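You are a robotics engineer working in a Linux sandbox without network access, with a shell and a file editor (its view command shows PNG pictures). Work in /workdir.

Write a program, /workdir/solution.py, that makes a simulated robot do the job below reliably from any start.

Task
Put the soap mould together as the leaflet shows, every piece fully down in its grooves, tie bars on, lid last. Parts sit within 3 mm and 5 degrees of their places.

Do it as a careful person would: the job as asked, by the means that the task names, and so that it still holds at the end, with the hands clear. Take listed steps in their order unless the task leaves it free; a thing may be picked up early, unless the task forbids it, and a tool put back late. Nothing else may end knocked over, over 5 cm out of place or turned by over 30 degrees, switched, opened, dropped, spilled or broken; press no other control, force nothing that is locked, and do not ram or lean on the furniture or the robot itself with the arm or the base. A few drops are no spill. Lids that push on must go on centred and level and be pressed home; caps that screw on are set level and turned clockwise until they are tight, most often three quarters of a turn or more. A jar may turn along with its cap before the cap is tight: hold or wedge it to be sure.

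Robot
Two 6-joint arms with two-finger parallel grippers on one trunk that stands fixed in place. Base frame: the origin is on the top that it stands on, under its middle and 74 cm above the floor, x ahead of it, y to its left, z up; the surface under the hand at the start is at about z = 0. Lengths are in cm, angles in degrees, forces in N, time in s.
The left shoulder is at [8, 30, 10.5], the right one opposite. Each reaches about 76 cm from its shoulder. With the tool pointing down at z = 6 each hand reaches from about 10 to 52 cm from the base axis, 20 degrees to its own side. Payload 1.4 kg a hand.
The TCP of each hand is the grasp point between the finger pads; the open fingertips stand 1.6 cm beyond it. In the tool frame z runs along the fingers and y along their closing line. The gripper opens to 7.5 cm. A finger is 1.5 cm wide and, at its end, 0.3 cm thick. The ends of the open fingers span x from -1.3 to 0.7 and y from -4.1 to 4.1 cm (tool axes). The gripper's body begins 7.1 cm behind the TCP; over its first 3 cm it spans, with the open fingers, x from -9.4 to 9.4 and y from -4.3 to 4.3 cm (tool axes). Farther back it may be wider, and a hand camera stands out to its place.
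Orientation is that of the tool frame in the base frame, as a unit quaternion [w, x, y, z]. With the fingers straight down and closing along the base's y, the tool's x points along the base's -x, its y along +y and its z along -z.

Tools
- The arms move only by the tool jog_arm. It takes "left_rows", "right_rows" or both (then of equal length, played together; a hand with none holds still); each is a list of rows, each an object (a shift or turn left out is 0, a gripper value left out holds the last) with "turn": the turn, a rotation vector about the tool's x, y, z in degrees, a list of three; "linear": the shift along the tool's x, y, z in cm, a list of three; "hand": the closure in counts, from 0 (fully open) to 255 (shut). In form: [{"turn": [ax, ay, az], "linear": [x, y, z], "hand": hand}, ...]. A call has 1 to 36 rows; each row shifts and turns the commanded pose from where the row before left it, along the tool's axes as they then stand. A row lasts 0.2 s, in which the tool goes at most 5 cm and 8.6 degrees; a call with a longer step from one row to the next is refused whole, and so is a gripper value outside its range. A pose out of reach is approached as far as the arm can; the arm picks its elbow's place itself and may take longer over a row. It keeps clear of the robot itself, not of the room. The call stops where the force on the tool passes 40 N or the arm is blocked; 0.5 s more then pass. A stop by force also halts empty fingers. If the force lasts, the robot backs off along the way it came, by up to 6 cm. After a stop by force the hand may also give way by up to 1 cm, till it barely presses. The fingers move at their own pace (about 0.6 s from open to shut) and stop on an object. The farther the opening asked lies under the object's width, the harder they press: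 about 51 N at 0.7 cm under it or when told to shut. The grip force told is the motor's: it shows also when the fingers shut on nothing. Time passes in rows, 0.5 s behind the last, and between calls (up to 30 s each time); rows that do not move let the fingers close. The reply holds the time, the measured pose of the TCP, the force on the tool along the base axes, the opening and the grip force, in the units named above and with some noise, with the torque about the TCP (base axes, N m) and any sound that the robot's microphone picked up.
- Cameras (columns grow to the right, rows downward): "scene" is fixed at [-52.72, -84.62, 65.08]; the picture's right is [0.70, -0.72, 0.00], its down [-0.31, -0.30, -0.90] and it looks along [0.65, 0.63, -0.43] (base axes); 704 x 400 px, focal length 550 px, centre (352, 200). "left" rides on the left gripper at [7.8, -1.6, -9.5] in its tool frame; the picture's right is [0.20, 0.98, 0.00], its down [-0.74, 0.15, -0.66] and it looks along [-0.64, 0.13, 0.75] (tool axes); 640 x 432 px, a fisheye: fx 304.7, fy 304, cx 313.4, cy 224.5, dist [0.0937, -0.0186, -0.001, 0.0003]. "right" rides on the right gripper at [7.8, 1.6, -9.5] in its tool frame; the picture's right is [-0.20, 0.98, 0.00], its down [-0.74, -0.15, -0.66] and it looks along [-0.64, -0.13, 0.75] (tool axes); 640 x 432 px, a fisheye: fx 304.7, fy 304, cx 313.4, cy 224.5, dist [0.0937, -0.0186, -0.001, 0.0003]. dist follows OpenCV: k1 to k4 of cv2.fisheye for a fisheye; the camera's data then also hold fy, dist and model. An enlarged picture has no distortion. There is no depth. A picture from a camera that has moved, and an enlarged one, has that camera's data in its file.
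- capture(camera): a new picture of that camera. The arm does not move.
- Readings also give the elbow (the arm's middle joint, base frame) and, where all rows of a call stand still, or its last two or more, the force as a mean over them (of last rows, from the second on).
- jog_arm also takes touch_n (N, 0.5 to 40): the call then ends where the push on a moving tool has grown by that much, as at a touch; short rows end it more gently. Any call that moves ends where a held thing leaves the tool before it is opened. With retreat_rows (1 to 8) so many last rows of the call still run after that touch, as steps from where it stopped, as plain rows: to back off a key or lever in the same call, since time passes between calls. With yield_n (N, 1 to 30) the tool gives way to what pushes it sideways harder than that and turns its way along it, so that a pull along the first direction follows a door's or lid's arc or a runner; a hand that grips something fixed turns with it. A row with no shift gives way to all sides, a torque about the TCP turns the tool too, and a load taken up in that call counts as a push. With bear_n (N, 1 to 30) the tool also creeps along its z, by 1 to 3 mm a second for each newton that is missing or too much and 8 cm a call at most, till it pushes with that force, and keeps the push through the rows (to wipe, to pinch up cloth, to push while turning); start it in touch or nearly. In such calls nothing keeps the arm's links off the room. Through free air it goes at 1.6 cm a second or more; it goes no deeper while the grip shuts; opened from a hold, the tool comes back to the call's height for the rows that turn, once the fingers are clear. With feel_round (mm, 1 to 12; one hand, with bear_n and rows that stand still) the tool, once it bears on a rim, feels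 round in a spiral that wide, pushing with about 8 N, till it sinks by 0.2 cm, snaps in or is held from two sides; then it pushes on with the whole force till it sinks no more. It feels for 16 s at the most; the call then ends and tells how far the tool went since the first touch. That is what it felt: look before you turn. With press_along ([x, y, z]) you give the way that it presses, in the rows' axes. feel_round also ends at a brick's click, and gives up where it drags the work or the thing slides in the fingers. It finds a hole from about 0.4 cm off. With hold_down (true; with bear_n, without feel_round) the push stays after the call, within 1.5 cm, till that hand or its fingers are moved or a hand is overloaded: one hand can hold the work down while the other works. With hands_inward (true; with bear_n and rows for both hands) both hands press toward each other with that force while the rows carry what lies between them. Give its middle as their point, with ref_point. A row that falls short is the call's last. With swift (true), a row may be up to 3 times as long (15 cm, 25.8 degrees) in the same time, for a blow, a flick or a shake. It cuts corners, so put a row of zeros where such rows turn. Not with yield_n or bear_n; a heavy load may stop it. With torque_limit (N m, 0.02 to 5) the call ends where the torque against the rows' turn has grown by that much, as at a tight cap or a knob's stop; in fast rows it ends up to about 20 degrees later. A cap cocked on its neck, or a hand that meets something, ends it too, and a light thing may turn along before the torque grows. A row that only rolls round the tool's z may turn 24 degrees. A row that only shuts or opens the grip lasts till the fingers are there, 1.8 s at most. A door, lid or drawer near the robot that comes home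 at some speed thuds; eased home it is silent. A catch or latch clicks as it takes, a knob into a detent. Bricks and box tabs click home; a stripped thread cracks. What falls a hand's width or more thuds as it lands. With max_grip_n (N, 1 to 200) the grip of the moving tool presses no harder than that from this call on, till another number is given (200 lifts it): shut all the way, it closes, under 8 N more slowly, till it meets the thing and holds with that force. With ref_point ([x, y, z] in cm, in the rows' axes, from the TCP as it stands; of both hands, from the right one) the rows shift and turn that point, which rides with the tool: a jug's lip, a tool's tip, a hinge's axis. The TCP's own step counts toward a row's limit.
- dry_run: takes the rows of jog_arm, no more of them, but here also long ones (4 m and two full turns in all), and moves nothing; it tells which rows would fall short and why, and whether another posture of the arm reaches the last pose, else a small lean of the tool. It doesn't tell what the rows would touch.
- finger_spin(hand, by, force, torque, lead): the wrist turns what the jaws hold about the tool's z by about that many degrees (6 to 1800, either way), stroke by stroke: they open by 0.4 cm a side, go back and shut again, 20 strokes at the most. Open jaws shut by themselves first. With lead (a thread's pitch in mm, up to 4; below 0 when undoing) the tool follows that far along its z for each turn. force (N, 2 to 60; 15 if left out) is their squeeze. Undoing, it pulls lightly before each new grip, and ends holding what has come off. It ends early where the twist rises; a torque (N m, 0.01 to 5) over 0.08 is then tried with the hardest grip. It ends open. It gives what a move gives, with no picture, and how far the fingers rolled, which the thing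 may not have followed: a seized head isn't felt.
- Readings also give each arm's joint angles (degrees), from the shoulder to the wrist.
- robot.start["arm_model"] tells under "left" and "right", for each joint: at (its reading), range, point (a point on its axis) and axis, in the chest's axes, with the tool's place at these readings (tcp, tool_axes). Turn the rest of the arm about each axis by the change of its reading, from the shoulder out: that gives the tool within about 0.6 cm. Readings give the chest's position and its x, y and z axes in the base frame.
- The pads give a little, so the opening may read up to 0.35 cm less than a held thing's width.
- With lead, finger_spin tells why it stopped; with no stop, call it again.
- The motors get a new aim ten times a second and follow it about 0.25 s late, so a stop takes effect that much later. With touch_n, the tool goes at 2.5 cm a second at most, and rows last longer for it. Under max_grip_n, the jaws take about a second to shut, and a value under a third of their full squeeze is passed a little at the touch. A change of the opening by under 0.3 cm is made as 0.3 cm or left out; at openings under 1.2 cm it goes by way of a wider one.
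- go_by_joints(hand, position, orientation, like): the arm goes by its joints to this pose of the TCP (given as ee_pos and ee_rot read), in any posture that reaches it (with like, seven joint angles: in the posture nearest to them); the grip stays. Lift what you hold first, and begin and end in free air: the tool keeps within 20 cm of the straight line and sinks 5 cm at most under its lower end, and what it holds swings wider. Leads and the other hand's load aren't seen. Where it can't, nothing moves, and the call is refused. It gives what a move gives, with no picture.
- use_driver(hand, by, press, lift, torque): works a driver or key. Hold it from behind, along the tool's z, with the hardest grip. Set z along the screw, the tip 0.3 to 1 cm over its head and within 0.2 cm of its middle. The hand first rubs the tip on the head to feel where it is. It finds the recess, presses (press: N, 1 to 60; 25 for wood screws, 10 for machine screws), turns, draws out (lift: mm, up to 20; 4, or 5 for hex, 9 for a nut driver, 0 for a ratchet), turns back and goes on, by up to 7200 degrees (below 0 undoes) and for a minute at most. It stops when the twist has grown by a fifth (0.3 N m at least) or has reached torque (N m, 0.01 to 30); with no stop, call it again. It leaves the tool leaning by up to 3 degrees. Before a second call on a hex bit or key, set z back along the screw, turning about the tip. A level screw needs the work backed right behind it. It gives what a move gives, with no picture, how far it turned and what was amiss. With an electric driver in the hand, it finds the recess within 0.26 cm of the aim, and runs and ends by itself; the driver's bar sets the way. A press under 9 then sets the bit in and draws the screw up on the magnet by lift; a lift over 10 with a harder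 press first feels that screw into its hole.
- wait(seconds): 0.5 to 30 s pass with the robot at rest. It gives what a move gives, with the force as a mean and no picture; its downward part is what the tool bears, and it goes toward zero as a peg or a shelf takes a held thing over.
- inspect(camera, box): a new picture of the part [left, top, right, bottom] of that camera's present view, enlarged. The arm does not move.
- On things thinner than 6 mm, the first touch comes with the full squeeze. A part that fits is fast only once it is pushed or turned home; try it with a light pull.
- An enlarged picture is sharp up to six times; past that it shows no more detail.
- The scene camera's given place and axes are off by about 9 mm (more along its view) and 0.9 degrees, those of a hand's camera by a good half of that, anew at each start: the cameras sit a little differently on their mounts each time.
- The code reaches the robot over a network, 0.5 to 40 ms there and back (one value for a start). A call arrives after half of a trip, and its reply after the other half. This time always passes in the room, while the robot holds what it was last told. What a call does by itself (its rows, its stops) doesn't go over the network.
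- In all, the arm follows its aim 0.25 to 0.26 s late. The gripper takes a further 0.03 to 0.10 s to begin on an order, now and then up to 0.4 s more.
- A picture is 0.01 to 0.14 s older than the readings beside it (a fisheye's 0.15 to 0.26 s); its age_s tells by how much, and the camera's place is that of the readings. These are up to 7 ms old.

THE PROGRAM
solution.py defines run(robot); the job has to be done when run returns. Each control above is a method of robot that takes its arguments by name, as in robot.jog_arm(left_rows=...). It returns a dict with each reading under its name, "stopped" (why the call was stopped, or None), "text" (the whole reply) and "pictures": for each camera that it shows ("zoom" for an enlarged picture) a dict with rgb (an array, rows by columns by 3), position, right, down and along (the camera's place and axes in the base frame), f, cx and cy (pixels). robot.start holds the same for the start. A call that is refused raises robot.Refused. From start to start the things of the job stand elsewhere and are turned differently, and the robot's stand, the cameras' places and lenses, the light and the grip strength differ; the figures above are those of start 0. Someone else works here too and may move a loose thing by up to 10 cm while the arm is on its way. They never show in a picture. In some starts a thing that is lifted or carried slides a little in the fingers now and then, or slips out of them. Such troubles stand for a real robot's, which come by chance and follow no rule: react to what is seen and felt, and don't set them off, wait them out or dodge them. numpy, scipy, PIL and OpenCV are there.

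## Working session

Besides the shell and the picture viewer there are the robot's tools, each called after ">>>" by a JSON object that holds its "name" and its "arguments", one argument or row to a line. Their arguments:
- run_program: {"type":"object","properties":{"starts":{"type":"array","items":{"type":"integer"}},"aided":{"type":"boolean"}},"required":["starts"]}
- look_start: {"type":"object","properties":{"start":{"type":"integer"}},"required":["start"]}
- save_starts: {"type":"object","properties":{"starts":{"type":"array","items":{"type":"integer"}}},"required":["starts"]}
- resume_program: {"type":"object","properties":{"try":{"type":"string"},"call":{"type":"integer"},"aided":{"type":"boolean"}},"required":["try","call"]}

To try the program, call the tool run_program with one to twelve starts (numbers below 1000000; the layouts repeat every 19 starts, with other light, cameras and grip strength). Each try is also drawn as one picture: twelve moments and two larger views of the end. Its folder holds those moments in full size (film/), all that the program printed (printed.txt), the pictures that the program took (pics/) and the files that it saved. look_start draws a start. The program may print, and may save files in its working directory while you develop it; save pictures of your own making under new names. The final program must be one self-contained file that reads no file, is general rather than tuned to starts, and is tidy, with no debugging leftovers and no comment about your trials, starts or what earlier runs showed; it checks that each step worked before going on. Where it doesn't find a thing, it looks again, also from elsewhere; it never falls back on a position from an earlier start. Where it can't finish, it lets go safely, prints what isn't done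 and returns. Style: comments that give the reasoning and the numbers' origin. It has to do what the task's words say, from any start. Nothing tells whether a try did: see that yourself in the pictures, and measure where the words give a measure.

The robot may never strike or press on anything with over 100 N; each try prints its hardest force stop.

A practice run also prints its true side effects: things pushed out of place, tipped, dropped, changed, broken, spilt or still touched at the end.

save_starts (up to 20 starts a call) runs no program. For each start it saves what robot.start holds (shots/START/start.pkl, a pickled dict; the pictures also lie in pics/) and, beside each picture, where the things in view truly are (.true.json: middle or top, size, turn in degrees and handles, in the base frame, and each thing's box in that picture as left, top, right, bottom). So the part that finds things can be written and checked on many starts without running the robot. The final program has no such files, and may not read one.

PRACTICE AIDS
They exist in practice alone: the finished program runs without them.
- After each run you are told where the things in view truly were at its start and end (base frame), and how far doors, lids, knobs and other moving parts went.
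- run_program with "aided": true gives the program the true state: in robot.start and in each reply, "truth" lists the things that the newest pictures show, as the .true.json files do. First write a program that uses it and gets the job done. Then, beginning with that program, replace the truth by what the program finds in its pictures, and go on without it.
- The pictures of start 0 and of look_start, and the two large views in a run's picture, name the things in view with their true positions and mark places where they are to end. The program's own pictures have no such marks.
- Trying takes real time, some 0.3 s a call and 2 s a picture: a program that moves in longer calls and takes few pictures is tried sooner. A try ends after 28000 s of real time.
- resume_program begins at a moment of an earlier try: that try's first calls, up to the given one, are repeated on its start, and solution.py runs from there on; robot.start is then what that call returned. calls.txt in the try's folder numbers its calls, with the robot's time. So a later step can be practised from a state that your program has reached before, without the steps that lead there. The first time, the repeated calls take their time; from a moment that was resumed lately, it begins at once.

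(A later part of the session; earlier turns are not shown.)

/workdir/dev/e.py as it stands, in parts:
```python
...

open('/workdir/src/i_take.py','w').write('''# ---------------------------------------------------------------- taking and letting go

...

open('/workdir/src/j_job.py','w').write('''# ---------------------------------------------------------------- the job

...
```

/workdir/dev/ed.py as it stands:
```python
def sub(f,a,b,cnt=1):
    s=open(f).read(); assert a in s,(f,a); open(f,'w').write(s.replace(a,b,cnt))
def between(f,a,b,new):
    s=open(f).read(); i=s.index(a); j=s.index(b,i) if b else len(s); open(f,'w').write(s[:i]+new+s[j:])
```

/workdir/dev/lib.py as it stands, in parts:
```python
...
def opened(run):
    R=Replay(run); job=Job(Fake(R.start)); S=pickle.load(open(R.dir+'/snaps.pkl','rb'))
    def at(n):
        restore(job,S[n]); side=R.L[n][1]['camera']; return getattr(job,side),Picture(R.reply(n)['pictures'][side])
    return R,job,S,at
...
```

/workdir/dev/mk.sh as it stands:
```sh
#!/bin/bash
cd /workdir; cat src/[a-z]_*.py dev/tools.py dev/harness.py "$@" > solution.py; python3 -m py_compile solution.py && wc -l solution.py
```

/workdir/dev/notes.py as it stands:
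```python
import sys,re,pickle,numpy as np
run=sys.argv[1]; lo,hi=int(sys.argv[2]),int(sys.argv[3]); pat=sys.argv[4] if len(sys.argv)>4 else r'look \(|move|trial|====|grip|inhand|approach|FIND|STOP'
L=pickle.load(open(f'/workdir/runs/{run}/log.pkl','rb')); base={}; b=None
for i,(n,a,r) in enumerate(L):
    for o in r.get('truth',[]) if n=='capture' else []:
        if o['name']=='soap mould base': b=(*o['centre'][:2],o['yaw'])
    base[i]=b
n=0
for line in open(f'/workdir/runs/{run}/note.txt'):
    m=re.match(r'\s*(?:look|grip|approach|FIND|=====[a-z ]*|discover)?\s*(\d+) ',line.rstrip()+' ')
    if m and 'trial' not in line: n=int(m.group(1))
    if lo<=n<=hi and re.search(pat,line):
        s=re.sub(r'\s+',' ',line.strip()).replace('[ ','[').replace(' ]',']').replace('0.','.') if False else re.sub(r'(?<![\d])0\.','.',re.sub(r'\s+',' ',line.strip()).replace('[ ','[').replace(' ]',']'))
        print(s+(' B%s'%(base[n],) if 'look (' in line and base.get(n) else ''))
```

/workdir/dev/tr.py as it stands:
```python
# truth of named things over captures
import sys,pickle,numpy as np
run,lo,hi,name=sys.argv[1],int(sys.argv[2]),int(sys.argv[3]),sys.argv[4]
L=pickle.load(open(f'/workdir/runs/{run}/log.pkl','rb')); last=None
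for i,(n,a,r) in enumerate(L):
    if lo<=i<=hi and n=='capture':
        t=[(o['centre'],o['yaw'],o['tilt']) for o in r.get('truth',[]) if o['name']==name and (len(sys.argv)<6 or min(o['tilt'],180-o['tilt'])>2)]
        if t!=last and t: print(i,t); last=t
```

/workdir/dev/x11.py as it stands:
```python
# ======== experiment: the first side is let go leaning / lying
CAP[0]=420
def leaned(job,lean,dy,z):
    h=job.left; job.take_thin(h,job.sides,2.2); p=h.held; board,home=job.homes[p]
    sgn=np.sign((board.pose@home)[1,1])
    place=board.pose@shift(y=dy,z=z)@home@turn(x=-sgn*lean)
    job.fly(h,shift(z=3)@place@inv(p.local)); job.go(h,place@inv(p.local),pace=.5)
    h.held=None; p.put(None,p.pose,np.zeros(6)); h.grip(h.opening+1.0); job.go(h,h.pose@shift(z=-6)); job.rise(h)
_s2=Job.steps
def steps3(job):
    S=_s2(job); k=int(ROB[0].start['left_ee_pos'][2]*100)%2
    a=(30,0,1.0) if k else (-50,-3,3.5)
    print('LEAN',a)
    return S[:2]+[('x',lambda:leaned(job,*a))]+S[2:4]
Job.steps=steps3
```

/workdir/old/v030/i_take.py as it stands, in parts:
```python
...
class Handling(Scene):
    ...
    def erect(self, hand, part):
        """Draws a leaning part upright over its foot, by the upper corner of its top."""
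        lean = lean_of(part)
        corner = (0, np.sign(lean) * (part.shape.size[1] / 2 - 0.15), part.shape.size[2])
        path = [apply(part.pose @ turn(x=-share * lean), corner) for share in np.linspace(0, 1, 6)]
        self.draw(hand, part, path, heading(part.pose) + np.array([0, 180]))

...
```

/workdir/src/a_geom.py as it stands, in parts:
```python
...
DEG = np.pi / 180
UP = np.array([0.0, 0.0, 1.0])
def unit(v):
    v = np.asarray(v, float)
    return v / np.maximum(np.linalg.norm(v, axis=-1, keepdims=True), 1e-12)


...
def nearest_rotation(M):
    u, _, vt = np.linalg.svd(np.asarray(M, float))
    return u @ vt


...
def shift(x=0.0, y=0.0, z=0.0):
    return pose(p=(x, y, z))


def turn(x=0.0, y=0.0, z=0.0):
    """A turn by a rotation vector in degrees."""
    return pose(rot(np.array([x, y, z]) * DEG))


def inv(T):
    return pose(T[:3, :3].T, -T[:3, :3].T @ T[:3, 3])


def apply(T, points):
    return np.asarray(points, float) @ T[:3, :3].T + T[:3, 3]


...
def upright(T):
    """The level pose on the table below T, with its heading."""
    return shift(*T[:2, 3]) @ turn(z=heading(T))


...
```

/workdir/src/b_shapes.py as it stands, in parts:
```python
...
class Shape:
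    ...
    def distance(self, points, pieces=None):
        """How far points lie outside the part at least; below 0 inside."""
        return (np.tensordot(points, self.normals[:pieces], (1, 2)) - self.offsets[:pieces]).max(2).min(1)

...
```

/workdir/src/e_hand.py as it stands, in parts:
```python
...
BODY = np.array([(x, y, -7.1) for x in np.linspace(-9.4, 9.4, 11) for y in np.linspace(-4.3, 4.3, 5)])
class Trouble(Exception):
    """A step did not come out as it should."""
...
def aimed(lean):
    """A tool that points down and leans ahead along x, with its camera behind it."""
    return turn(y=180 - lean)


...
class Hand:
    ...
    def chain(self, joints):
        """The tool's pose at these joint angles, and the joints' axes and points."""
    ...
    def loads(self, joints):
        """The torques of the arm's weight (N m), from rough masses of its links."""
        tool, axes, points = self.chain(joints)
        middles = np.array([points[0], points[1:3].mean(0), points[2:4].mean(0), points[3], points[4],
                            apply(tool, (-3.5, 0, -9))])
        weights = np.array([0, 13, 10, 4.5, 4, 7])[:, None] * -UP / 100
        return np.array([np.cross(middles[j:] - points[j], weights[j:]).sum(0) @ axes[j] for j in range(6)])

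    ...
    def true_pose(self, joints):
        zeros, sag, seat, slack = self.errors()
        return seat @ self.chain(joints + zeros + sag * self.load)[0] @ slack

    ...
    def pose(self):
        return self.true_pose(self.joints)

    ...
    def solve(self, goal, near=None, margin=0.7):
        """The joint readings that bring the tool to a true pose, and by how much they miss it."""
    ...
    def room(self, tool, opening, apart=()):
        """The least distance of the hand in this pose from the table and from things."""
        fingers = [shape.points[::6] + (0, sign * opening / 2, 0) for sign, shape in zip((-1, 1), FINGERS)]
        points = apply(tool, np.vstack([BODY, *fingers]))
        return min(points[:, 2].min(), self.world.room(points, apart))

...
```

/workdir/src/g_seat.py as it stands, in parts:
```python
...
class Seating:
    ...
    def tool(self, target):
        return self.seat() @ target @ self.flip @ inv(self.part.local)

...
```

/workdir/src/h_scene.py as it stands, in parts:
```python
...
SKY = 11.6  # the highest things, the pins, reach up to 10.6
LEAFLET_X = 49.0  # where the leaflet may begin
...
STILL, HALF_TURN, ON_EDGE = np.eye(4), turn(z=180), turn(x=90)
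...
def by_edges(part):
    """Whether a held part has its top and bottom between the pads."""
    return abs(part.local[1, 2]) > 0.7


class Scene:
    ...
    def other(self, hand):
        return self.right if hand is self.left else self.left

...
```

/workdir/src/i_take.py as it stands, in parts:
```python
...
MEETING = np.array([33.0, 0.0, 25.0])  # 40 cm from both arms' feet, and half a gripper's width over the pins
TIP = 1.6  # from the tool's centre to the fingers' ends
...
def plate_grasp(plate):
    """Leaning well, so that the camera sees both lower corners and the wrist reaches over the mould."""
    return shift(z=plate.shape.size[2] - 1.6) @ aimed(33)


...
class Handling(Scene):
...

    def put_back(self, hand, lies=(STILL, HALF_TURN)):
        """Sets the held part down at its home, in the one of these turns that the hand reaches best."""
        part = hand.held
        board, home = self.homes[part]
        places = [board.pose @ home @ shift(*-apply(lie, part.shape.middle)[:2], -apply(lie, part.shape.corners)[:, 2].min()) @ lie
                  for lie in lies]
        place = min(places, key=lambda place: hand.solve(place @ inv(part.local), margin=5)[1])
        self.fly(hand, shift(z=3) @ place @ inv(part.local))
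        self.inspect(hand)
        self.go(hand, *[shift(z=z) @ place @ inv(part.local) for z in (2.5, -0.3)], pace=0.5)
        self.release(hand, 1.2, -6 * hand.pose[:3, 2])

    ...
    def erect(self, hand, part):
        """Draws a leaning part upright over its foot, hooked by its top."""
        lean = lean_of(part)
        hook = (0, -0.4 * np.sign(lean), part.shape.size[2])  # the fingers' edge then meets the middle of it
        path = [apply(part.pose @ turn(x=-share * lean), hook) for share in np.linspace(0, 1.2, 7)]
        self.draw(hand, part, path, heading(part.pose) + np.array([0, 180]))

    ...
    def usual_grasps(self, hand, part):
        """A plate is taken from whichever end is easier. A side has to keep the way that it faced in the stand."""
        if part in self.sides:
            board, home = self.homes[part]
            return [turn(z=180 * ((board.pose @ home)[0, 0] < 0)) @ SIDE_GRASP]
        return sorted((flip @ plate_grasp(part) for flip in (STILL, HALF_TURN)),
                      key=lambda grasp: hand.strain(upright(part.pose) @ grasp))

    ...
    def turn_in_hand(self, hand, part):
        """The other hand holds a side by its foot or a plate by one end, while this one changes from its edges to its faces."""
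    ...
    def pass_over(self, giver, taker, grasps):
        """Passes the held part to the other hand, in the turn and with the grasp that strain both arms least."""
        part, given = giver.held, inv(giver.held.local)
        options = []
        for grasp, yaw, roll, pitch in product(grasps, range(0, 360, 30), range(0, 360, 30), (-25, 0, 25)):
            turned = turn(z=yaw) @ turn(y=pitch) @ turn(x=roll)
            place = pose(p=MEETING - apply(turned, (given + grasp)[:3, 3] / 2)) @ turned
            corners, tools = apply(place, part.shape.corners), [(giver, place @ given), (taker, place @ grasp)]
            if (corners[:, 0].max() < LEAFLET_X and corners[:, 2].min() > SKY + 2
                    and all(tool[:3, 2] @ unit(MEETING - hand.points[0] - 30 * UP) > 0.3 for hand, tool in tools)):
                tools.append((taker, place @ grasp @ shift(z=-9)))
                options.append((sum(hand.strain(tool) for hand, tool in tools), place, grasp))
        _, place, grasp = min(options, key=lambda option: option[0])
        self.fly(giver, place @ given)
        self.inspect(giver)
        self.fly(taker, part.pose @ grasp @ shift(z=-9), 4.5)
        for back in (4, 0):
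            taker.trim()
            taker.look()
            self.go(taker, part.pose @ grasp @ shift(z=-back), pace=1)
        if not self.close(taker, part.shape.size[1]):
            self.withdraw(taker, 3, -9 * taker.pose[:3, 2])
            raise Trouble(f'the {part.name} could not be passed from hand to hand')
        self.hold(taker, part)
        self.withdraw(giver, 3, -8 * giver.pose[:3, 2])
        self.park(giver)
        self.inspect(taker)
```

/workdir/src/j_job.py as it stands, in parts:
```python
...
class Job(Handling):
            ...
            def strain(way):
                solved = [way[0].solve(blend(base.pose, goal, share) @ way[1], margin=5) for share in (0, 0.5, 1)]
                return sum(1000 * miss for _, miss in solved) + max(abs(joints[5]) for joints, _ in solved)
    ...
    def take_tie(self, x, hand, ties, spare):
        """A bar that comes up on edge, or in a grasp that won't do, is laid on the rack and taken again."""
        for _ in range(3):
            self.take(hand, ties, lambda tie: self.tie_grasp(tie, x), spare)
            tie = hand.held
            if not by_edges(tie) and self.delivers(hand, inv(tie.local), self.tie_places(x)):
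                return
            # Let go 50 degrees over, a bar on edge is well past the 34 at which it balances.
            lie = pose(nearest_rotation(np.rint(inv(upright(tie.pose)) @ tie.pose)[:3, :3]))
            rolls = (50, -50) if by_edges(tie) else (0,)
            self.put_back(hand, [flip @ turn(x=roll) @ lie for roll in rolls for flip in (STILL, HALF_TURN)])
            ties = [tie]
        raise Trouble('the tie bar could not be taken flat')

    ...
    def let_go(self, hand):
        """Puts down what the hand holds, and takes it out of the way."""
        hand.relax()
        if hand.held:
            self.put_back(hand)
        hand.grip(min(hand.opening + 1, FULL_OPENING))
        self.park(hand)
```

>>> {"name": "run_program", "arguments": {
  "starts": [2,4,9],
  "aided": true
}}

```text
start 2: the program ran to its end; ended at 280 s after 146 calls; force stops 0; side effects: none; picture: runs/034_start2/film.png
truly, at the start (base frame, cm): soap mould base middle [32.5, 2.8, 1.3], turned 157.0 degrees; grooved side middle [34.3, 46.0, 6.0], turned 3.0 degrees; grooved side middle [34.6, 40.6, 6.0], turned -177.0 degrees; mould lid middle [35.2, 30.3, 3.4], turned 3.0 degrees; end board middle [50.5, -26.5, 4.4], turned 0.0 degrees; end board middle [45.9, -26.5, 4.4], turned 0.0 degrees; divider middle [41.3, -26.5, 4.2], turned 0.0 degrees; divider middle [36.7, -26.5, 4.2], turned 0.0 degrees; divider middle [32.1, -26.5, 4.2], turned 0.0 degrees; divider middle [27.5, -26.5, 4.2], turned 0.0 degrees; divider middle [22.9, -26.5, 4.2], turned 0.0 degrees; tie bar middle [22.1, -41.6, 2.2], turned -13.0 degrees; tie bar middle [55.9, -32.4, 1.1], turned 91.0 degrees; soap mould dividers board middle [36.5, -31.5, 1.5], turned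 -90.0 degrees; soap mould sides board middle [34.9, 36.1, 1.5], turned -87.0 degrees; leaflet middle [64.5, 2.0, 13.3], turned -90.0 degrees
truly, at the end (base frame, cm): soap mould base middle [29.0, 6.7, 1.3], turned 159.0 degrees; grooved side middle [30.9, 11.3, 5.8], turned -21.0 degrees; grooved side middle [27.2, 2.1, 5.8], turned 159.0 degrees; mould lid middle [35.2, 30.3, 3.4], turned 3.0 degrees; end board middle [50.5, -26.5, 4.4], turned 0.0 degrees; end board middle [45.9, -26.5, 4.4], turned 0.0 degrees; divider middle [41.3, -26.5, 4.2], turned 0.0 degrees; divider middle [36.7, -26.5, 4.2], turned 0.0 degrees; divider middle [32.1, -26.5, 4.2], turned 0.0 degrees; divider middle [27.5, -26.5, 4.2], turned 0.0 degrees; divider middle [22.9, -26.5, 4.2], turned 0.0 degrees; tie bar middle [22.1, -41.6, 2.2], turned -13.0 degrees; tie bar middle [55.9, -32.4, 1.1], turned 91.0 degrees; soap mould dividers board middle [36.5, -31.5, 1.5], turned -90.0 degrees; soap mould sides board middle [34.9, 36.1, 1.5], turned -87.0 degrees; leaflet middle [64.5, 2.0, 13.3], turned -90.0 degrees
LEAN (30, 0, 1.0)
FIND 35 42 base False lean -0 
FIND 60 66 side False lean 26 err [0.08 0.07 0.06] tilt 26/26
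ERECT 66
FIND 77 83 side True lean 0 err [ 0.07 -0.03  0.1 ] tilt 0/0
The soap mould is put together.
B(28,6,-23) s+53 s+33

start 4: the program ran to its end; ended at 93 s after 71 calls; force stops 0; side effects: none; picture: runs/034_start4/film.png
truly, at the start (base frame, cm): soap mould base middle [30.3, 7.3, 1.3], turned -172.0 degrees; grooved side middle [40.7, 49.6, 6.0], turned -7.0 degrees; grooved side middle [40.1, 44.2, 6.0], turned 173.0 degrees; mould lid middle [38.9, 33.9, 3.4], turned -7.0 degrees; end board middle [50.5, -26.5, 4.4], turned 0.0 degrees; end board middle [45.9, -26.5, 4.4], turned 0.0 degrees; divider middle [41.3, -26.5, 4.2], turned 0.0 degrees; divider middle [36.7, -26.5, 4.2], turned 0.0 degrees; divider middle [32.1, -26.5, 4.2], turned 0.0 degrees; divider middle [27.5, -26.5, 4.2], turned 0.0 degrees; divider middle [22.9, -26.5, 4.2], turned 0.0 degrees; tie bar middle [24.7, -36.0, 2.2], turned 103.0 degrees; tie bar middle [21.4, -42.3, 2.2], turned 95.0 degrees; soap mould dividers board middle [36.5, -31.5, 1.5], turned -90.0 degrees; soap mould sides board middle [39.6, 39.7, 1.5], turned -97.0 degrees; leaflet middle [64.5, 2.0, 13.3], turned -90.0 degrees
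truly, at the end (base frame, cm): soap mould base middle [28.9, 5.9, 1.3], turned 147.0 degrees; grooved side middle [40.7, 49.6, 6.0], turned -7.0 degrees; grooved side middle [40.2, 44.2, 6.0], turned 173.0 degrees; mould lid middle [38.9, 33.9, 3.4], turned -7.0 degrees; end board middle [50.5, -26.5, 4.4], turned 0.0 degrees; end board middle [45.9, -26.5, 4.4], turned 0.0 degrees; divider middle [41.3, -26.5, 4.2], turned 0.0 degrees; divider middle [36.7, -26.5, 4.2], turned 0.0 degrees; divider middle [32.1, -26.5, 4.2], turned 0.0 degrees; divider middle [27.5, -26.5, 4.2], turned 0.0 degrees; divider middle [22.9, -26.5, 4.2], turned 0.0 degrees; tie bar middle [24.7, -36.0, 2.2], turned 103.0 degrees; tie bar middle [21.4, -42.3, 2.2], turned 95.0 degrees; soap mould dividers board middle [36.5, -31.5, 1.5], turned -90.0 degrees; soap mould sides board middle [39.6, 39.7, 1.5], turned -97.0 degrees
LEAN (30, 0, 1.0)
STOPPED 64 stopped in row 5 (left hand): the arm was blocked; the commanded pose is now the measured one
Stopped, because the left arm was stopped (stopped in row 5 (left hand): the arm was blocked; the commanded pose is now the measured one). Not done: x, side, side
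B(28,5,-33)

start 9: the program ran to its end; ended at 260 s after 124 calls; force stops 0; side effects: mould side1 is still touched; picture: runs/034_start9/film.png
truly, at the start (base frame, cm): soap mould base middle [25.7, 0.8, 1.3], turned 14.0 degrees; grooved side middle [37.4, 43.2, 6.0], turned -2.0 degrees; grooved side middle [37.2, 37.7, 6.0], turned 178.0 degrees; mould lid middle [36.5, 25.1, 3.4], turned 178.0 degrees; end board middle [50.5, -31.5, 4.4], turned 0.0 degrees; end board middle [45.9, -31.5, 4.4], turned 0.0 degrees; divider middle [41.3, -31.5, 4.2], turned 0.0 degrees; divider middle [36.7, -31.5, 4.2], turned 0.0 degrees; divider middle [32.1, -31.5, 4.2], turned 0.0 degrees; divider middle [27.5, -31.5, 4.2], turned 0.0 degrees; divider middle [22.9, -31.5, 4.2], turned 0.0 degrees; tie bar middle [28.6, -47.0, 2.2], turned -80.0 degrees; tie bar middle [53.3, -47.5, 2.2], turned 89.0 degrees; soap mould sides board middle [37.0, 33.2, 1.5], turned -92.0 degrees; soap mould dividers board middle [36.5, -36.5, 1.5], turned -90.0 degrees; leaflet middle [64.3, -2.7, 13.3], turned -89.0 degrees
truly, at the end (base frame, cm): soap mould base middle [27.7, 5.4, 1.3], turned -25.0 degrees; grooved side middle [35.1, 46.8, 6.0], turned 6.0 degrees; grooved side middle [36.2, 17.1, 17.0], turned -138.0 degrees; mould lid middle [36.5, 28.4, 3.4], turned -174.0 degrees; end board middle [50.5, -31.5, 4.4], turned 0.0 degrees; end board middle [45.9, -31.5, 4.4], turned 0.0 degrees; divider middle [41.3, -31.5, 4.2], turned 0.0 degrees; divider middle [36.7, -31.5, 4.2], turned 0.0 degrees; divider middle [32.1, -31.5, 4.2], turned 0.0 degrees; divider middle [27.5, -31.5, 4.2], turned 0.0 degrees; divider middle [22.9, -31.5,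 4.2], turned 0.0 degrees; tie bar middle [28.6, -47.0, 2.2], turned -80.0 degrees; tie bar middle [53.3, -47.5, 2.2], turned 89.0 degrees; soap mould dividers board middle [36.5, -36.5, 1.5], turned -90.0 degrees; soap mould sides board middle [36.1, 36.9, 1.5], turned -84.0 degrees; leaflet middle [64.3, -2.7, 13.3], turned -89.0 degrees
LEAN (30, 0, 1.0)
FIND 58 64 side False lean 41 err [-0.13  0.04  0.1 ] tilt 41/41
ERECT 64
FIND 75 81 side False lean -89 err [ 0.04 -0.12 -0.01] tilt 91/92
PASS_OVER 93
Stopped, because the side could not be passed from hand to hand. Not done: side, side
PUT_BACK 106
SLID 111 side [ -0.29   1.51   0.15   1.18  -0.34 -25.24]
B(27,6,-24)
```

```bash
cd /workdir; python3 dev/tr.py 034_start9 40 124 'soap mould sides board'; python3 dev/tr.py 034_start9 40 124 'grooved side' | tail -22; python3 dev/notes.py 034_start9 80 124 '.' | cut -c1-170 | head -60
```

```text
44 [([37.0, 33.2, 1.5], -92.0, 0)]
44 [([37.4, 43.2, 6.0], -2.0, 0), ([37.2, 37.7, 6.0], 178.0, 0)]
52 [([37.4, 43.2, 6.0], -2.0, 0), ([36.4, 37.5, 16.8], 178.0, 3)]
60 [([37.4, 43.7, 6.0], -2.0, 7), ([37.2, 40.3, 6.1], 178.0, 41)]
77 [([37.4, 43.1, 6.0], -2.0, 0), ([36.8, 32.2, 3.6], 178.0, 92)]
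93 [([37.4, 43.1, 6.0], -2.0, 0), ([36.8, 31.6, 12.3], 178.0, 91)]
96 [([37.4, 43.1, 6.0], -2.0, 0), ([35.9, 0.5, 23.1], -102.0, 87)]
98 [([37.4, 43.1, 6.0], -2.0, 0), ([36.2, 4.9, 20.1], -109.0, 84)]
100 [([37.4, 43.1, 6.0], -2.0, 0), ([36.2, 4.9, 20.1], -109.0, 85)]
111 [([37.4, 43.1, 6.0], -2.0, 0), ([37.0, 3.1, 19.7], -102.0, 86)]
look 81 left .83 451 inn [.04 -.05 -.06 -.24 . -.12] chi 2.8
discover 81 side True [37.17 36.39 3.72] 177 [. -1. -.02]
found [-.01 1.16 .3 -132.38 .03 -.14] cpu 26 err [.04 -.12 -.01] tilt 91/92
best 81 side [1] of 70 lean -89
look 84 left .93 733 inn [-.05 .05 .05 -.07 .06 .19] chi 3.6
look 86 left .93 823 inn [-.03 -.05 -.05 .01 -.08 .11] chi 3.6
look 88 left .91 792 inn [.01 -.08 -.01 -.01 -.16 .07] chi 3.3
approach 88 side True [-.15 -.07 -. .33 -.06 .54] grasp [2.5 -1.9 2.42] 0
grip 90 (0,) 7.36 54.1
look 93 left .92 740 inn [-.09 .13 .11 -.06 .08 -.15] chi 5.7
FIND 93 pass_over
look 96 left .94 399 inn [-.11 .03 .2 -.4 -.34 .21] chi 4.6
look 98 right .90 350 inn [-.66 -. .19 -.33 -.14 -1.77] chi 5.8 ['side']
look 100 right .61 127 inn [.15 -.22 .26 .11 .49 .26] chi 8.9 ['rack', 'side', 'divider']
grip 102 (0,) .0 39.7
grip 104 (3.0,) 3.0 .1
Traceback (most recent call last):
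File "solution.py", line 2218, in f
try: return step()
~~~~^^
File "solution.py", line 1995, in fit_side
self.fit(self.left, self.sides, self.take_thin, 2.2, groove, SIDE_SIZE[0] / 2, seat_side)
~~~~~~~~^^^^^^^^^^^^^^^^^^^^^^^^^^^^^^^^^^^^^^^^^^^^^^^^^^^^^^^^^^^^^^^^^^^^^^^^^^^^^^^^^
File "solution.py", line 1970, in fit
take(hand, list(filter(on_base, parts)) or parts, spare)
~~~~^^^^^^^^^^^^^^^^^^^^^^^^^^^^^^^^^^^^^^^^^^^^^^^^^^^^
File "solution.py", line 1802, in take_thin
self.turn_in_hand(hand, hand.held)
~~~~~~~~~~~~~~~~~^^^^^^^^^^^^^^^^^
File "solution.py", line 1815, in turn_in_hand
self.pass_over(hand, helper, [borrowed, borrowed @ HALF_TURN])
~~~~~~~~~~~~~~^^^^^^^^^^^^^^^^^^^^^^^^^^^^^^^^^^^^^^^^^^^^^^^^
File "solution.py", line 2129, in <lambda>
old=getattr(cls,name); setattr(cls,name,lambda self,*a,**k: g(old,self,*a,**k))
~^^^^^^^^^^^^^^^^^
File "solution.py", line 2200, in _w
def _w(old,s,hand,*a,_n=_n,**k): print(_n.upper(),hand.robot.n); note('FIND',hand.robot.n,_n); return old(s,hand,*a,**k)
~~~^^^^^^^^^^^^^^^
File "solution.py", line 1840, in pass_over
raise Trouble(f'the {part.name} could not be passed from hand to hand')
<run_path>.Trouble: the side could not be passed from hand to hand
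placed []
FIND 106 put_back
inhand [-.29 1.51 .15 1.18 -.34 -25.24] w 7.39
look 111 left .62 491 inn [-.07 .05 .04 -.2 -.18 -.3] chi 4.5
grip 118 (7.5,) 7.5 .3
grip 120 (7.5,) 7.5 .2
grip 123 (4.0,) 4.0 .0
```

View /workdir/runs/034_start9/film.png

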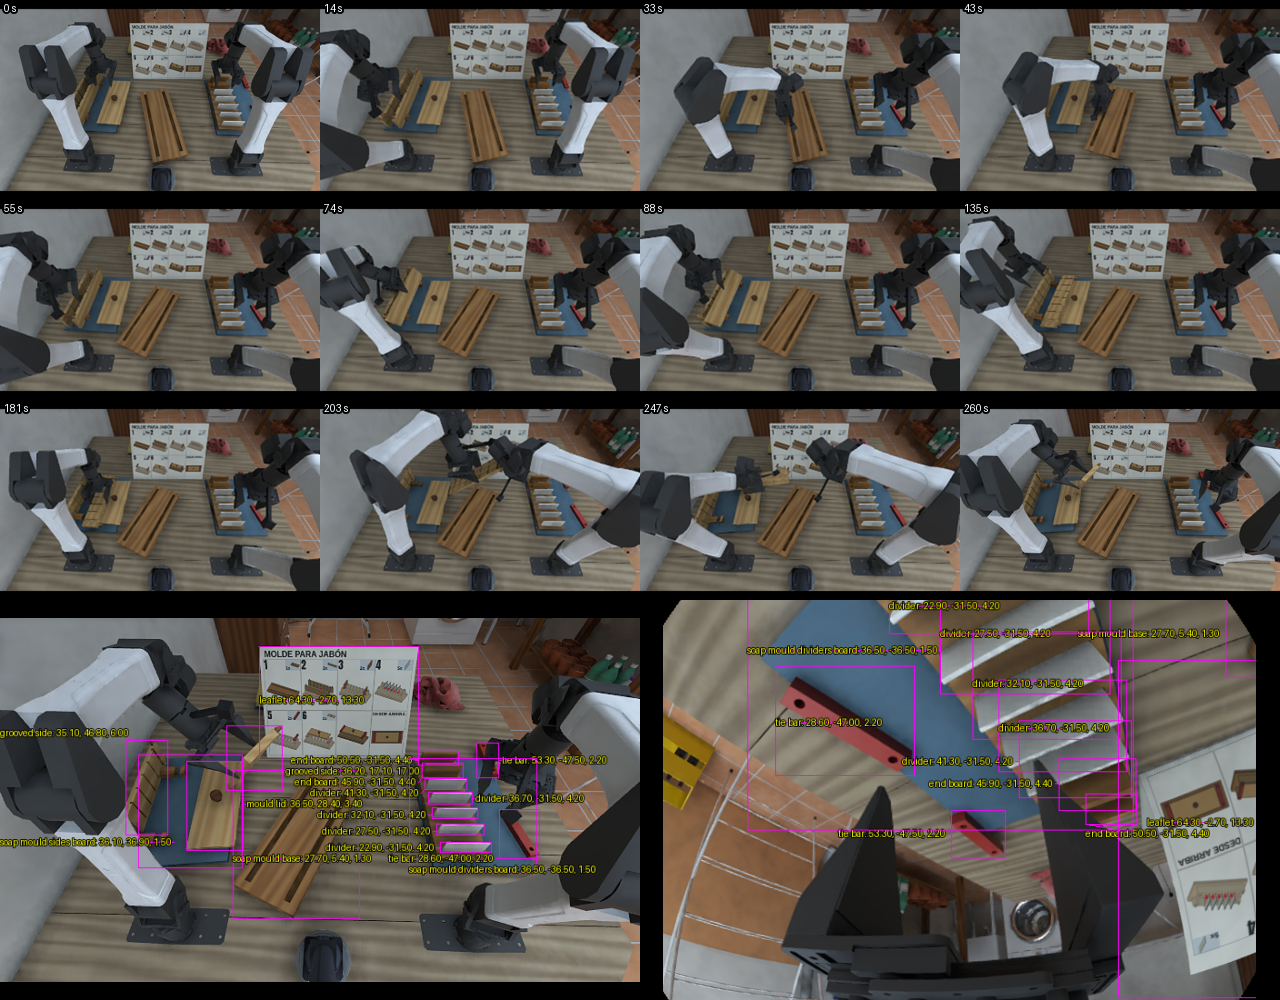

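```bash
cd /workdir; python3 - <<'E'
import sys; sys.path.insert(0,'dev')
from ed import *
sub('src/i_take.py',"for share in np.linspace(0, 1.2, 7)]","for share in np.linspace(0, 1, 6)]")
sub('src/i_take.py','''    def put_back(self, hand, lies=(STILL, HALF_TURN)):
        """Sets the held part down at its home, in the one of these turns that the hand reaches best."""
        part = hand.held
        board, home = self.homes[part]
''','''    def put_back(self, hand, roll):
        """Sets the held part down at its home the way up that it is, but rolled by so much to either side."""
        part = hand.held
        board, home = self.homes[part]
        way_up = pose(nearest_rotation(np.rint(inv(upright(part.pose)) @ part.pose)[:3, :3]))
        lies = [flip @ turn(x=sign * roll) @ way_up for sign in (-1, 1) for flip in (STILL, HALF_TURN)]
''')
sub('src/j_job.py','''            lie = pose(nearest_rotation(np.rint(inv(upright(tie.pose)) @ tie.pose)[:3, :3]))
            rolls = (50, -50) if by_edges(tie) else (0,)
            self.put_back(hand, [flip @ turn(x=roll) @ lie for roll in rolls for flip in (STILL, HALF_TURN)])
''','''            self.put_back(hand, 50 * by_edges(tie))
''')
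sub('src/j_job.py',"            self.put_back(hand)\n","            self.put_back(hand, 0)\n")
E
OMP_NUM_THREADS=1 python3 - <<'E'
import sys; sys.path.insert(0,'dev')
from lib import *
R,job,S,at=opened('034_start9'); L=R.L
for n in (94,95,97,99,101):
    r=L[n][2]; print(n,L[n][0],{k:len(v) for k,v in L[n][1].items() if isinstance(v,list)},r['left_ee_pos'],r['right_ee_pos'],r['left_joint angles'],r['right_joint angles'],r['left_wrist_force'],r['right_wrist_force'])
h,p=at(96); part=job.left.held; print(part.pose, job.left.pose); q0=job.right.joints.copy()
h,p=at(98); print(job.right.pose); q1=job.right.joints.copy()
at(96)
for s in np.linspace(0,1,11):
    T=job.right.true_pose(q0+s*(q1-q0)); print('%.1f'%s,T[:3,3],'room %.1f'%job.right.room(T,4.5), 'cam %.1f'%part.shape.distance(apply(inv(part.pose)@T,[(7.8,1.6,-9.5)]))[0], 'body-body %.1f'%np.linalg.norm(apply(T,BODY)[:,None]-apply(job.left.pose,BODY),axis=2).min())
E
```

```text
94 jog_arm {'left_rows': 2} [34.03, 32.34, 14.33] [22.19, -30.53, 19.6] [-4.0, 16.5, 0.0, 82.6, 85.9, 90.8, -2.4] [-2.7, -24.0, 0.0, 105.9, 84.1, 89.4, 1.0] [-0.2, 0.7, -2.1] [0.3, 0.2, 0.0]
95 jog_arm {'left_rows': 17} [34.96, -0.83, 24.97] [22.18, -30.53, 19.61] [32.3, 20.4, 0.0, 61.0, 86.2, 65.0, 117.4] [-2.7, -24.0, 0.0, 105.9, 84.1, 89.4, 1.0] [-0.2, 0.8, -1.9] [0.6, 0.2, -0.6]
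97 jog_arm {'right_rows': 21} [34.82, 3.35, 22.42] [36.7, -12.31, 18.76] [30.7, 20.4, 0.0, 61.6, 92.1, 75.4, 109.7] [48.8, -5.4, 0.0, 108.8, 47.5, 146.2, 74.6] [-1.7, 13.8, -7.6] [1.2, -15.3, 6.2]
99 jog_arm {'right_rows': 30} [34.82, 3.35, 22.41] [36.7, -12.3, 18.75] [30.7, 20.4, 0.0, 61.7, 92.1, 75.4, 109.7] [48.8, -5.4, 0.0, 108.8, 47.5, 146.2, 74.6] [-1.2, 14.4, -7.4] [1.8, -14.8, 6.9]
101 jog_arm {'right_rows': 29} [34.82, 3.36, 22.39] [36.7, -12.29, 18.74] [30.7, 20.4, 0.0, 61.7, 92.1, 75.4, 109.7] [48.8, -5.4, 0.0, 108.8, 47.5, 146.2, 74.6] [-1.1, 14.0, -7.1] [1.3, -15.5, 6.2]
[[-0.19 -0.04  0.98 31.39]
 [-0.87 -0.46 -0.18  0.57]
 [ 0.46 -0.89  0.05 22.96]
 [ 0.    0.    0.    1.  ]] [[-0.19 -0.98 -0.03 34.6 ]
 [-0.87  0.19 -0.46 -1.81]
 [ 0.46 -0.06 -0.89 25.31]
 [ 0.    0.    0.    1.  ]]
[[ -0.29   0.5    0.81  36.45]
 [  0.45   0.82  -0.34 -12.52]
 [ -0.84   0.27  -0.47  19.17]
 [  0.     0.     0.     1.  ]]
0.0 [ 22.25 -31.07  20.04] room 9.6 cam 14.8 body-body 21.7
0.1 [ 24.08 -30.56  19.58] room 9.4 cam 12.7 body-body 20.9
0.2 [ 25.96 -29.72  19.17] room 8.0 cam 10.4 body-body 20.0
0.3 [ 27.84 -28.56  18.83] room 6.9 cam 10.2 body-body 18.7
0.4 [ 29.67 -27.08  18.56] room 5.6 cam 10.2 body-body 17.2
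0.5 [ 31.39 -25.28  18.37] room 4.2 cam 10.2 body-body 15.6
0.6 [ 32.94 -23.18  18.29] room 2.7 cam 9.9 body-body 13.7
0.7 [ 34.26 -20.82  18.32] room 1.9 cam 9.5 body-body 11.7
0.8 [ 35.3  -18.22  18.48] room 0.3 cam 8.8 body-body 9.6
0.9 [ 36.01 -15.44  18.76] room -0.1 cam 7.8 body-body 7.5
1.0 [ 36.33 -12.51  19.18] room -0.3 cam 6.6 body-body 5.8
```

```bash
cd /workdir; python3 - <<'E'
import sys; sys.path.insert(0,'dev')
from ed import *
sub('src/i_take.py','''        _, place, grasp = min(options, key=lambda option: option[0])
''','''        for _, place, grasp in sorted(options, key=lambda option: option[0]):
            swing = np.linspace(taker.joints, taker.solve(place @ grasp @ shift(z=-9))[0], 15)
            swept = np.vstack([apply(inv(place) @ taker.chain(joints)[0], [*BODY, TIP * UP]) for joints in swing])
            if part.shape.distance(swept).min() > 4:
                break
        else:
            raise Trouble(f'the hands cannot meet at the {part.name}')
''')
sub('dev/x11.py',"k=int(ROB[0].start['left_ee_pos'][2]*100)%2","k=0")
sub('dev/x11.py',"(-50,-3,3.5)","(-35,-1,2.0)")
E
cat > dev/t_po.py <<'E'
from lib import *
R,job,S,at=opened('034_start9'); at(93); job.wall=56
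class Stop(Exception): pass
part=job.left.held
def fly(hand,goal,*a,**k):
    j,m=hand.solve(goal); print(hand.side,goal[:3,3],'z',goal[:3,2],(j/DEG).round(),'miss %.2f'%m); hand.joints=hand.motors=j; hand.load=hand.loads(j)
job.fly=fly; job.go=lambda h,g,**k:fly(h,g); job.inspect=lambda h:0
for h in(job.left,job.right): h.look=lambda:0; h.trim=lambda:0
job.close=lambda *a:True
def wd(h,*a): h.held=None
job.withdraw=wd
t=time.time(); job.turn_in_hand(job.left,part); print(time.time()-t)
E
cd dev; OMP_NUM_THREADS=1 python3 t_po.py
```

```text
left [35.37 -2.53 27.77] z [ 0.62 -0.07 -0.78] [  76.   18.   78.   87.  143. -117.] miss 14.23
right [23.63 -9.7  13.57] z [0.1  0.89 0.44] [ 15. -11. 173. -87.  27.  58.] miss 7.36
right [24.11 -5.24 15.76] z [0.1  0.89 0.44] [ 25.  -7. 167. -87.  37.  58.] miss 6.06
right [24.5  -1.66 17.52] z [0.1  0.89 0.44] [ 32.  -3. 161. -87.  43.  58.] miss 5.07
left [21.95 35.8  20.  ] z [ 0.24  0.09 -0.97] [-21. -22. 105.  83.  89.   3.] miss 0.00
right [35.33 -1.68 23.91] z [ 0.12  0.99 -0.06] [ 28. -12. 138. -29.  35. -68.] miss 0.00
left [28.15 10.24 27.26] z [ 0.28 -0.95 -0.13] [  5. -26. 141.  -3.  22. 100.] miss 0.00
left [29.55  5.48 26.61] z [ 0.28 -0.95 -0.13] [ 16. -20. 140. -15.  33. 106.] miss 0.00
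left [30.67  1.68 26.09] z [ 0.28 -0.95 -0.13] [ 23. -14. 138. -21.  40. 109.] miss 0.00
right [ 21.95 -35.82  20.  ] z [ 0.24 -0.09 -0.97] [-18. -22. 105.  83.  91.   4.] miss 0.00
1.5657219886779785
```

```bash
cd /workdir/dev; cat > t_po2.py <<'E'
from lib import *
R,job,S,at=opened('034_start9'); at(93); job.wall=56
part=job.left.held; giver,taker=job.left,job.right
HULL=np.vstack([BODY,BODY*(.5,1,1)-(0,0,8),[(7.8,0,-9.5),(0,0,0)]])
def best(giver,taker,given,grasps):
    options=[]
    for (gi,grasp),yaw,roll,pitch in product(enumerate(grasps),range(0,360,30),range(0,360,30),(-25,0,25)):
        turned = turn(z=yaw) @ turn(y=pitch) @ turn(x=roll)
        place = pose(p=MEETING - apply(turned, (given + grasp)[:3, 3] / 2)) @ turned
        corners, tools = apply(place, part.shape.corners), [(giver, place @ given), (taker, place @ grasp)]
        if (corners[:, 0].max() < LEAFLET_X and corners[:, 2].min() > SKY + 2
                and all(tool[:3, 2] @ unit(MEETING - hand.points[0] - 30 * UP) > 0.3 for hand, tool in tools)):
            tools.append((taker, place @ grasp @ shift(z=-9)))
            s=sum(hand.strain(tool) for hand, tool in tools)
            swing = np.linspace(taker.joints, taker.solve(place @ grasp @ shift(z=-9))[0], 15)
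            swept = np.vstack([apply(inv(place) @ taker.chain(joints)[0], [*BODY, TIP * UP]) for joints in swing])
            options.append((round(s,1),round(part.shape.distance(swept).min(),1),gi,yaw,roll,pitch,round(np.linalg.norm(apply(given,HULL)[:,None]-apply(grasp,HULL),axis=2).min(),1)))
    return sorted(options)[:3],sorted(o for o in options if o[1]>4)[:2]
given=inv(part.local); print(given)
for name,b in (('foot6',shift(6,0,1.2)),('foot6 l35',shift(6,0,1.2)@turn(y=-35)),('foot6 l55',shift(6,0,1.2)@turn(y=-55)),('top l35',shift(6,0,6)@aimed(-35)),('top l55',shift(6,0,6)@aimed(-55)),('end',shift(15,0,3.6)@aimed(-90))):
  for e,end in enumerate((STILL,HALF_TURN)):
    g=end@b
    print(name,e,[[tuple(map(float,o)) for o in oo] for oo in best(giver,taker,given,[g,g@HALF_TURN])],flush=True)
E
OMP_NUM_THREADS=1 python3 t_po2.py
```

```text
[[ 1.    0.    0.    2.45]
 [-0.    0.    1.   -1.09]
 [ 0.   -1.    0.    3.65]
 [ 0.    0.    0.    1.  ]]
foot6 0 [[(221.5, -0.1, 1.0, 270.0, 270.0, -25.0, 4.4), (240.5, -0.3, 0.0, 270.0, 270.0, -25.0, 4.4), (1300.4, -0.1, 1.0, 270.0, 300.0, -25.0, 4.4)], [(1484.1, 5.3, 0.0, 330.0, 210.0, 0.0, 4.4), (1564.4, 5.1, 1.0, 330.0, 210.0, 0.0, 4.4)]]
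foot6 1 [[(487.0, -0.4, 0.0, 270.0, 270.0, -25.0, 6.6), (506.9, -0.3, 1.0, 270.0, 270.0, -25.0, 6.6), (1139.1, 0.4, 0.0, 90.0, 150.0, 0.0, 6.6)], [(2105.3, 6.2, 0.0, 300.0, 300.0, -25.0, 6.6), (2161.9, 4.7, 0.0, 180.0, 60.0, -25.0, 6.6)]]
foot6 l35 0 [[(2.6, -0.2, 1.0, 240.0, 300.0, -25.0, 4.4), (184.6, 0.2, 1.0, 240.0, 330.0, -25.0, 4.4), (220.2, 3.0, 1.0, 270.0, 270.0, -25.0, 4.4)], [(2028.3, 4.3, 1.0, 330.0, 270.0, -25.0, 4.4), (2417.2, 4.6, 0.0, 240.0, 30.0, -25.0, 4.4)]]
foot6 l35 1 [[(357.6, 0.7, 1.0, 90.0, 180.0, 0.0, 6.4), (430.0, 0.3, 0.0, 90.0, 180.0, 0.0, 6.4), (618.7, 1.0, 0.0, 90.0, 150.0, 0.0, 6.4)], [(2113.3, 4.2, 0.0, 30.0, 210.0, -25.0, 6.4), (2747.2, 4.3, 0.0, 60.0, 210.0, -25.0, 6.4)]]
foot6 l55 0 [[(1.6, 1.8, 1.0, 240.0, 300.0, -25.0, 4.1), (22.0, 2.8, 1.0, 240.0, 330.0, -25.0, 4.1), (58.9, 3.4, 1.0, 240.0, 0.0, -25.0, 4.1)], [(3763.2, 7.8, 0.0, 240.0, 0.0, -25.0, 4.1), (4528.2, 9.2, 0.0, 240.0, 0.0, 0.0, 4.1)]]
foot6 l55 1 [[(69.1, 0.4, 0.0, 90.0, 180.0, 0.0, 6.6), (103.5, 0.8, 1.0, 90.0, 180.0, 0.0, 6.6), (532.4, -0.2, 1.0, 90.0, 210.0, 0.0, 6.6)], [(4073.1, 4.9, 1.0, 60.0, 210.0, -25.0, 6.6)]]
top l35 0 [[(0.7, 2.4, 1.0, 240.0, 0.0, 25.0, 4.4), (1.1, 2.6, 1.0, 240.0, 330.0, 25.0, 4.4), (103.4, 2.5, 1.0, 240.0, 0.0, 0.0, 4.4)], [(1986.0, 4.3, 0.0, 240.0, 330.0, 25.0, 4.4)]]
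top l35 1 [[(1.1, 3.6, 0.0, 120.0, 270.0, 25.0, 6.3), (1.5, 3.4, 0.0, 90.0, 240.0, 25.0, 6.3), (2.3, 2.6, 0.0, 120.0, 240.0, 25.0, 6.3)], [(2.3, 4.2, 0.0, 150.0, 270.0, 25.0, 6.3), (3135.4, 4.4, 0.0, 30.0, 120.0, 25.0, 6.3)]]
top l55 0 [[(0.8, 1.5, 1.0, 240.0, 0.0, 25.0, 4.1), (1.0, 2.5, 1.0, 240.0, 330.0, 25.0, 4.1), (1.1, 1.3, 1.0, 240.0, 0.0, 0.0, 4.1)], []]
top l55 1 [[(0.8, 2.0, 0.0, 90.0, 240.0, 25.0, 6.5), (1.4, 1.8, 0.0, 90.0, 210.0, 25.0, 6.5), (1.5, 2.3, 0.0, 120.0, 270.0, 25.0, 6.5)], [(4936.4, 4.4, 1.0, 30.0, 150.0, 25.0, 6.5), (6100.7, 5.6, 1.0, 60.0, 180.0, 25.0, 6.5)]]
end 0 [[(1.5, 5.2, 1.0, 240.0, 330.0, 0.0, 8.8), (1.8, 5.3, 1.0, 240.0, 0.0, 0.0, 8.8), (2.0, 4.9, 1.0, 240.0, 300.0, 0.0, 8.8)], [(1.5, 5.2, 1.0, 240.0, 330.0, 0.0, 8.8), (1.8, 5.3, 1.0, 240.0, 0.0, 0.0, 8.8)]]
end 1 [[(210.9, 4.3, 0.0, 90.0, 270.0, 25.0, 11.5), (229.3, 4.3, 0.0, 90.0, 240.0, 0.0, 11.5), (229.7, 4.3, 0.0, 90.0, 210.0, 0.0, 11.5)], [(210.9, 4.3, 0.0, 90.0, 270.0, 25.0, 11.5), (229.3, 4.3, 0.0, 90.0, 240.0, 0.0, 11.5)]]
```

```bash
cd /workdir; python3 - <<'E'
import sys; sys.path.insert(0,'dev')
from ed import *
between('src/i_take.py',"    def turn_in_hand(","    def pass_over(",'''    def turn_in_hand(self, hand, part):
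        """The other hand holds a part by one end, while this one changes from its edges to its faces."""
        helper = self.other(hand)
        end = min((STILL, HALF_TURN), key=lambda end: (inv(part.local @ end) @ shift(z=-9))[0, 3])
        borrowed = end @ shift(*part.shape.middle) @ shift(0.417 * part.shape.size[0]) @ HALF_TURN @ aimed(90)
        # A plate may be taken either way up; the fingers keep 15 mm from the helper's.
        plates = [way @ flip @ shift(-0.7) @ plate_grasp(part) for flip in (STILL, HALF_TURN)
                  for way in (STILL, shift(z=part.shape.size[2]) @ turn(x=180))]
        self.pass_over(hand, helper, [borrowed, borrowed @ HALF_TURN])
        self.pass_over(helper, hand, self.usual_grasps(hand, part) if part in self.sides else
                       [grasp for grasp in plates if grasp[0, 3] * inv(part.local)[0, 3] < 0])

''')
E
cd dev; OMP_NUM_THREADS=1 python3 t_po.py; cd ..; dev/mk.sh dev/x11.py
```

```text
left [36.58  7.29 25.  ] z [ 0.87 -0.5  -0.  ] [-19.   4. 137.  87.   3. 117.] miss 23.24
right [ 9.27 13.33  8.9 ] z [0.9  0.25 0.36] [ 116.   55.  132.   87.  177. -117.] miss 28.45
right [13.77 14.56 10.7 ] z [0.9  0.25 0.36] [ 110.   53.  129.   87.  177. -117.] miss 29.77
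right [17.37 15.54 12.14] z [0.9  0.25 0.36] [ 94.  36. 117. -87. 163. -20.] miss 5.23
left [21.95 35.8  20.  ] z [ 0.24  0.09 -0.97] [-21. -22. 105.  83.  89.   3.] miss 0.00
right [30.94 -5.72 22.89] z [0.28 0.91 0.3 ] [ 18.  -0. 153. -87.  38.  77.] miss 0.83
left [30.99 13.35 24.04] z [ 0.47 -0.82  0.32] [-15.  -9. 133.  87.   3. 117.] miss 10.92
left [33.33  9.23 25.65] z [ 0.47 -0.82  0.32] [ -7.  -0. 122.  87.   3. 117.] miss 13.18
left [35.19  5.94 26.95] z [ 0.47 -0.82  0.32] [ -1.   7. 112.  87.   3. 117.] miss 14.89
right [ 21.95 -35.82  20.  ] z [ 0.24 -0.09 -0.97] [-18. -22. 105.  83.  91.   4.] miss 0.00
1.703615665435791
2252 solution.py
```

```bash
cd /workdir; python3 - <<'E'
import sys; sys.path.insert(0,'dev')
from ed import *
sub('src/i_take.py','''        end = min((STILL, HALF_TURN), key=lambda end: (inv(part.local @ end) @ shift(z=-9))[0, 3])
        borrowed = end @ shift(*part.shape.middle) @ shift(0.417 * part.shape.size[0]) @ HALF_TURN @ aimed(90)
''','''        # A plate is so short that it has to be the end away from this hand's camera.
        ends = sorted((STILL, HALF_TURN), key=lambda end: (inv(part.local @ end) @ shift(z=-9))[0, 3])[:1 + (part in self.sides)]
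        borrowed = [end @ shift(*part.shape.middle) @ shift(0.417 * part.shape.size[0]) @ HALF_TURN @ aimed(90) @ flip
                    for end in ends for flip in (STILL, HALF_TURN)]
''')
sub('src/i_take.py',"self.pass_over(hand, helper, [borrowed, borrowed @ HALF_TURN])","self.pass_over(hand, helper, borrowed)")
sub('src/i_take.py',"""            if part.shape.distance(swept).min() > 4:""","""            if strain < 50 and part.shape.distance(swept).min() > 4:""")
sub('src/i_take.py',"for _, place, grasp in sorted(options","for strain, place, grasp in sorted(options")
E
cd dev; OMP_NUM_THREADS=1 python3 t_po.py 2>&1 | tail; cd ..; dev/mk.sh dev/x11.py
```

```text
right [ 26.08 -12.93  24.73] z [0.5  0.87 0.  ] [  8. -49. 152. -11.  37.  32.] miss 0.00
right [28.58 -8.6  24.73] z [0.5  0.87 0.  ] [ 20. -39. 149. -19.  50.  32.] miss 0.00
right [30.58 -5.13 24.73] z [0.5  0.87 0.  ] [ 27. -29. 145. -25.  57.  32.] miss 0.00
left [21.95 35.8  20.  ] z [ 0.24  0.09 -0.97] [-21. -22. 105.  83.  89.   3.] miss 0.00
right [30.37 -6.42 24.46] z [ 0.5   0.87 -0.  ] [ 40. -39. 153. -24.  70. -58.] miss 0.00
left [27.82  7.72 29.82] z [ 0.87 -0.14 -0.48] [ 58. -31. 112.  49. 131. 112.] miss 0.00
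left [32.16  7.   27.44] z [ 0.87 -0.14 -0.48] [ 49. -27. 117.  36. 124. 105.] miss 0.00
left [35.63  6.42 25.54] z [ 0.87 -0.14 -0.48] [ 43. -22. 119.  27. 119. 102.] miss 0.00
right [ 21.95 -35.82  20.  ] z [ 0.24 -0.09 -0.97] [-18. -22. 105.  83.  91.   4.] miss 0.00
1.91269850730896
2254 solution.py
```

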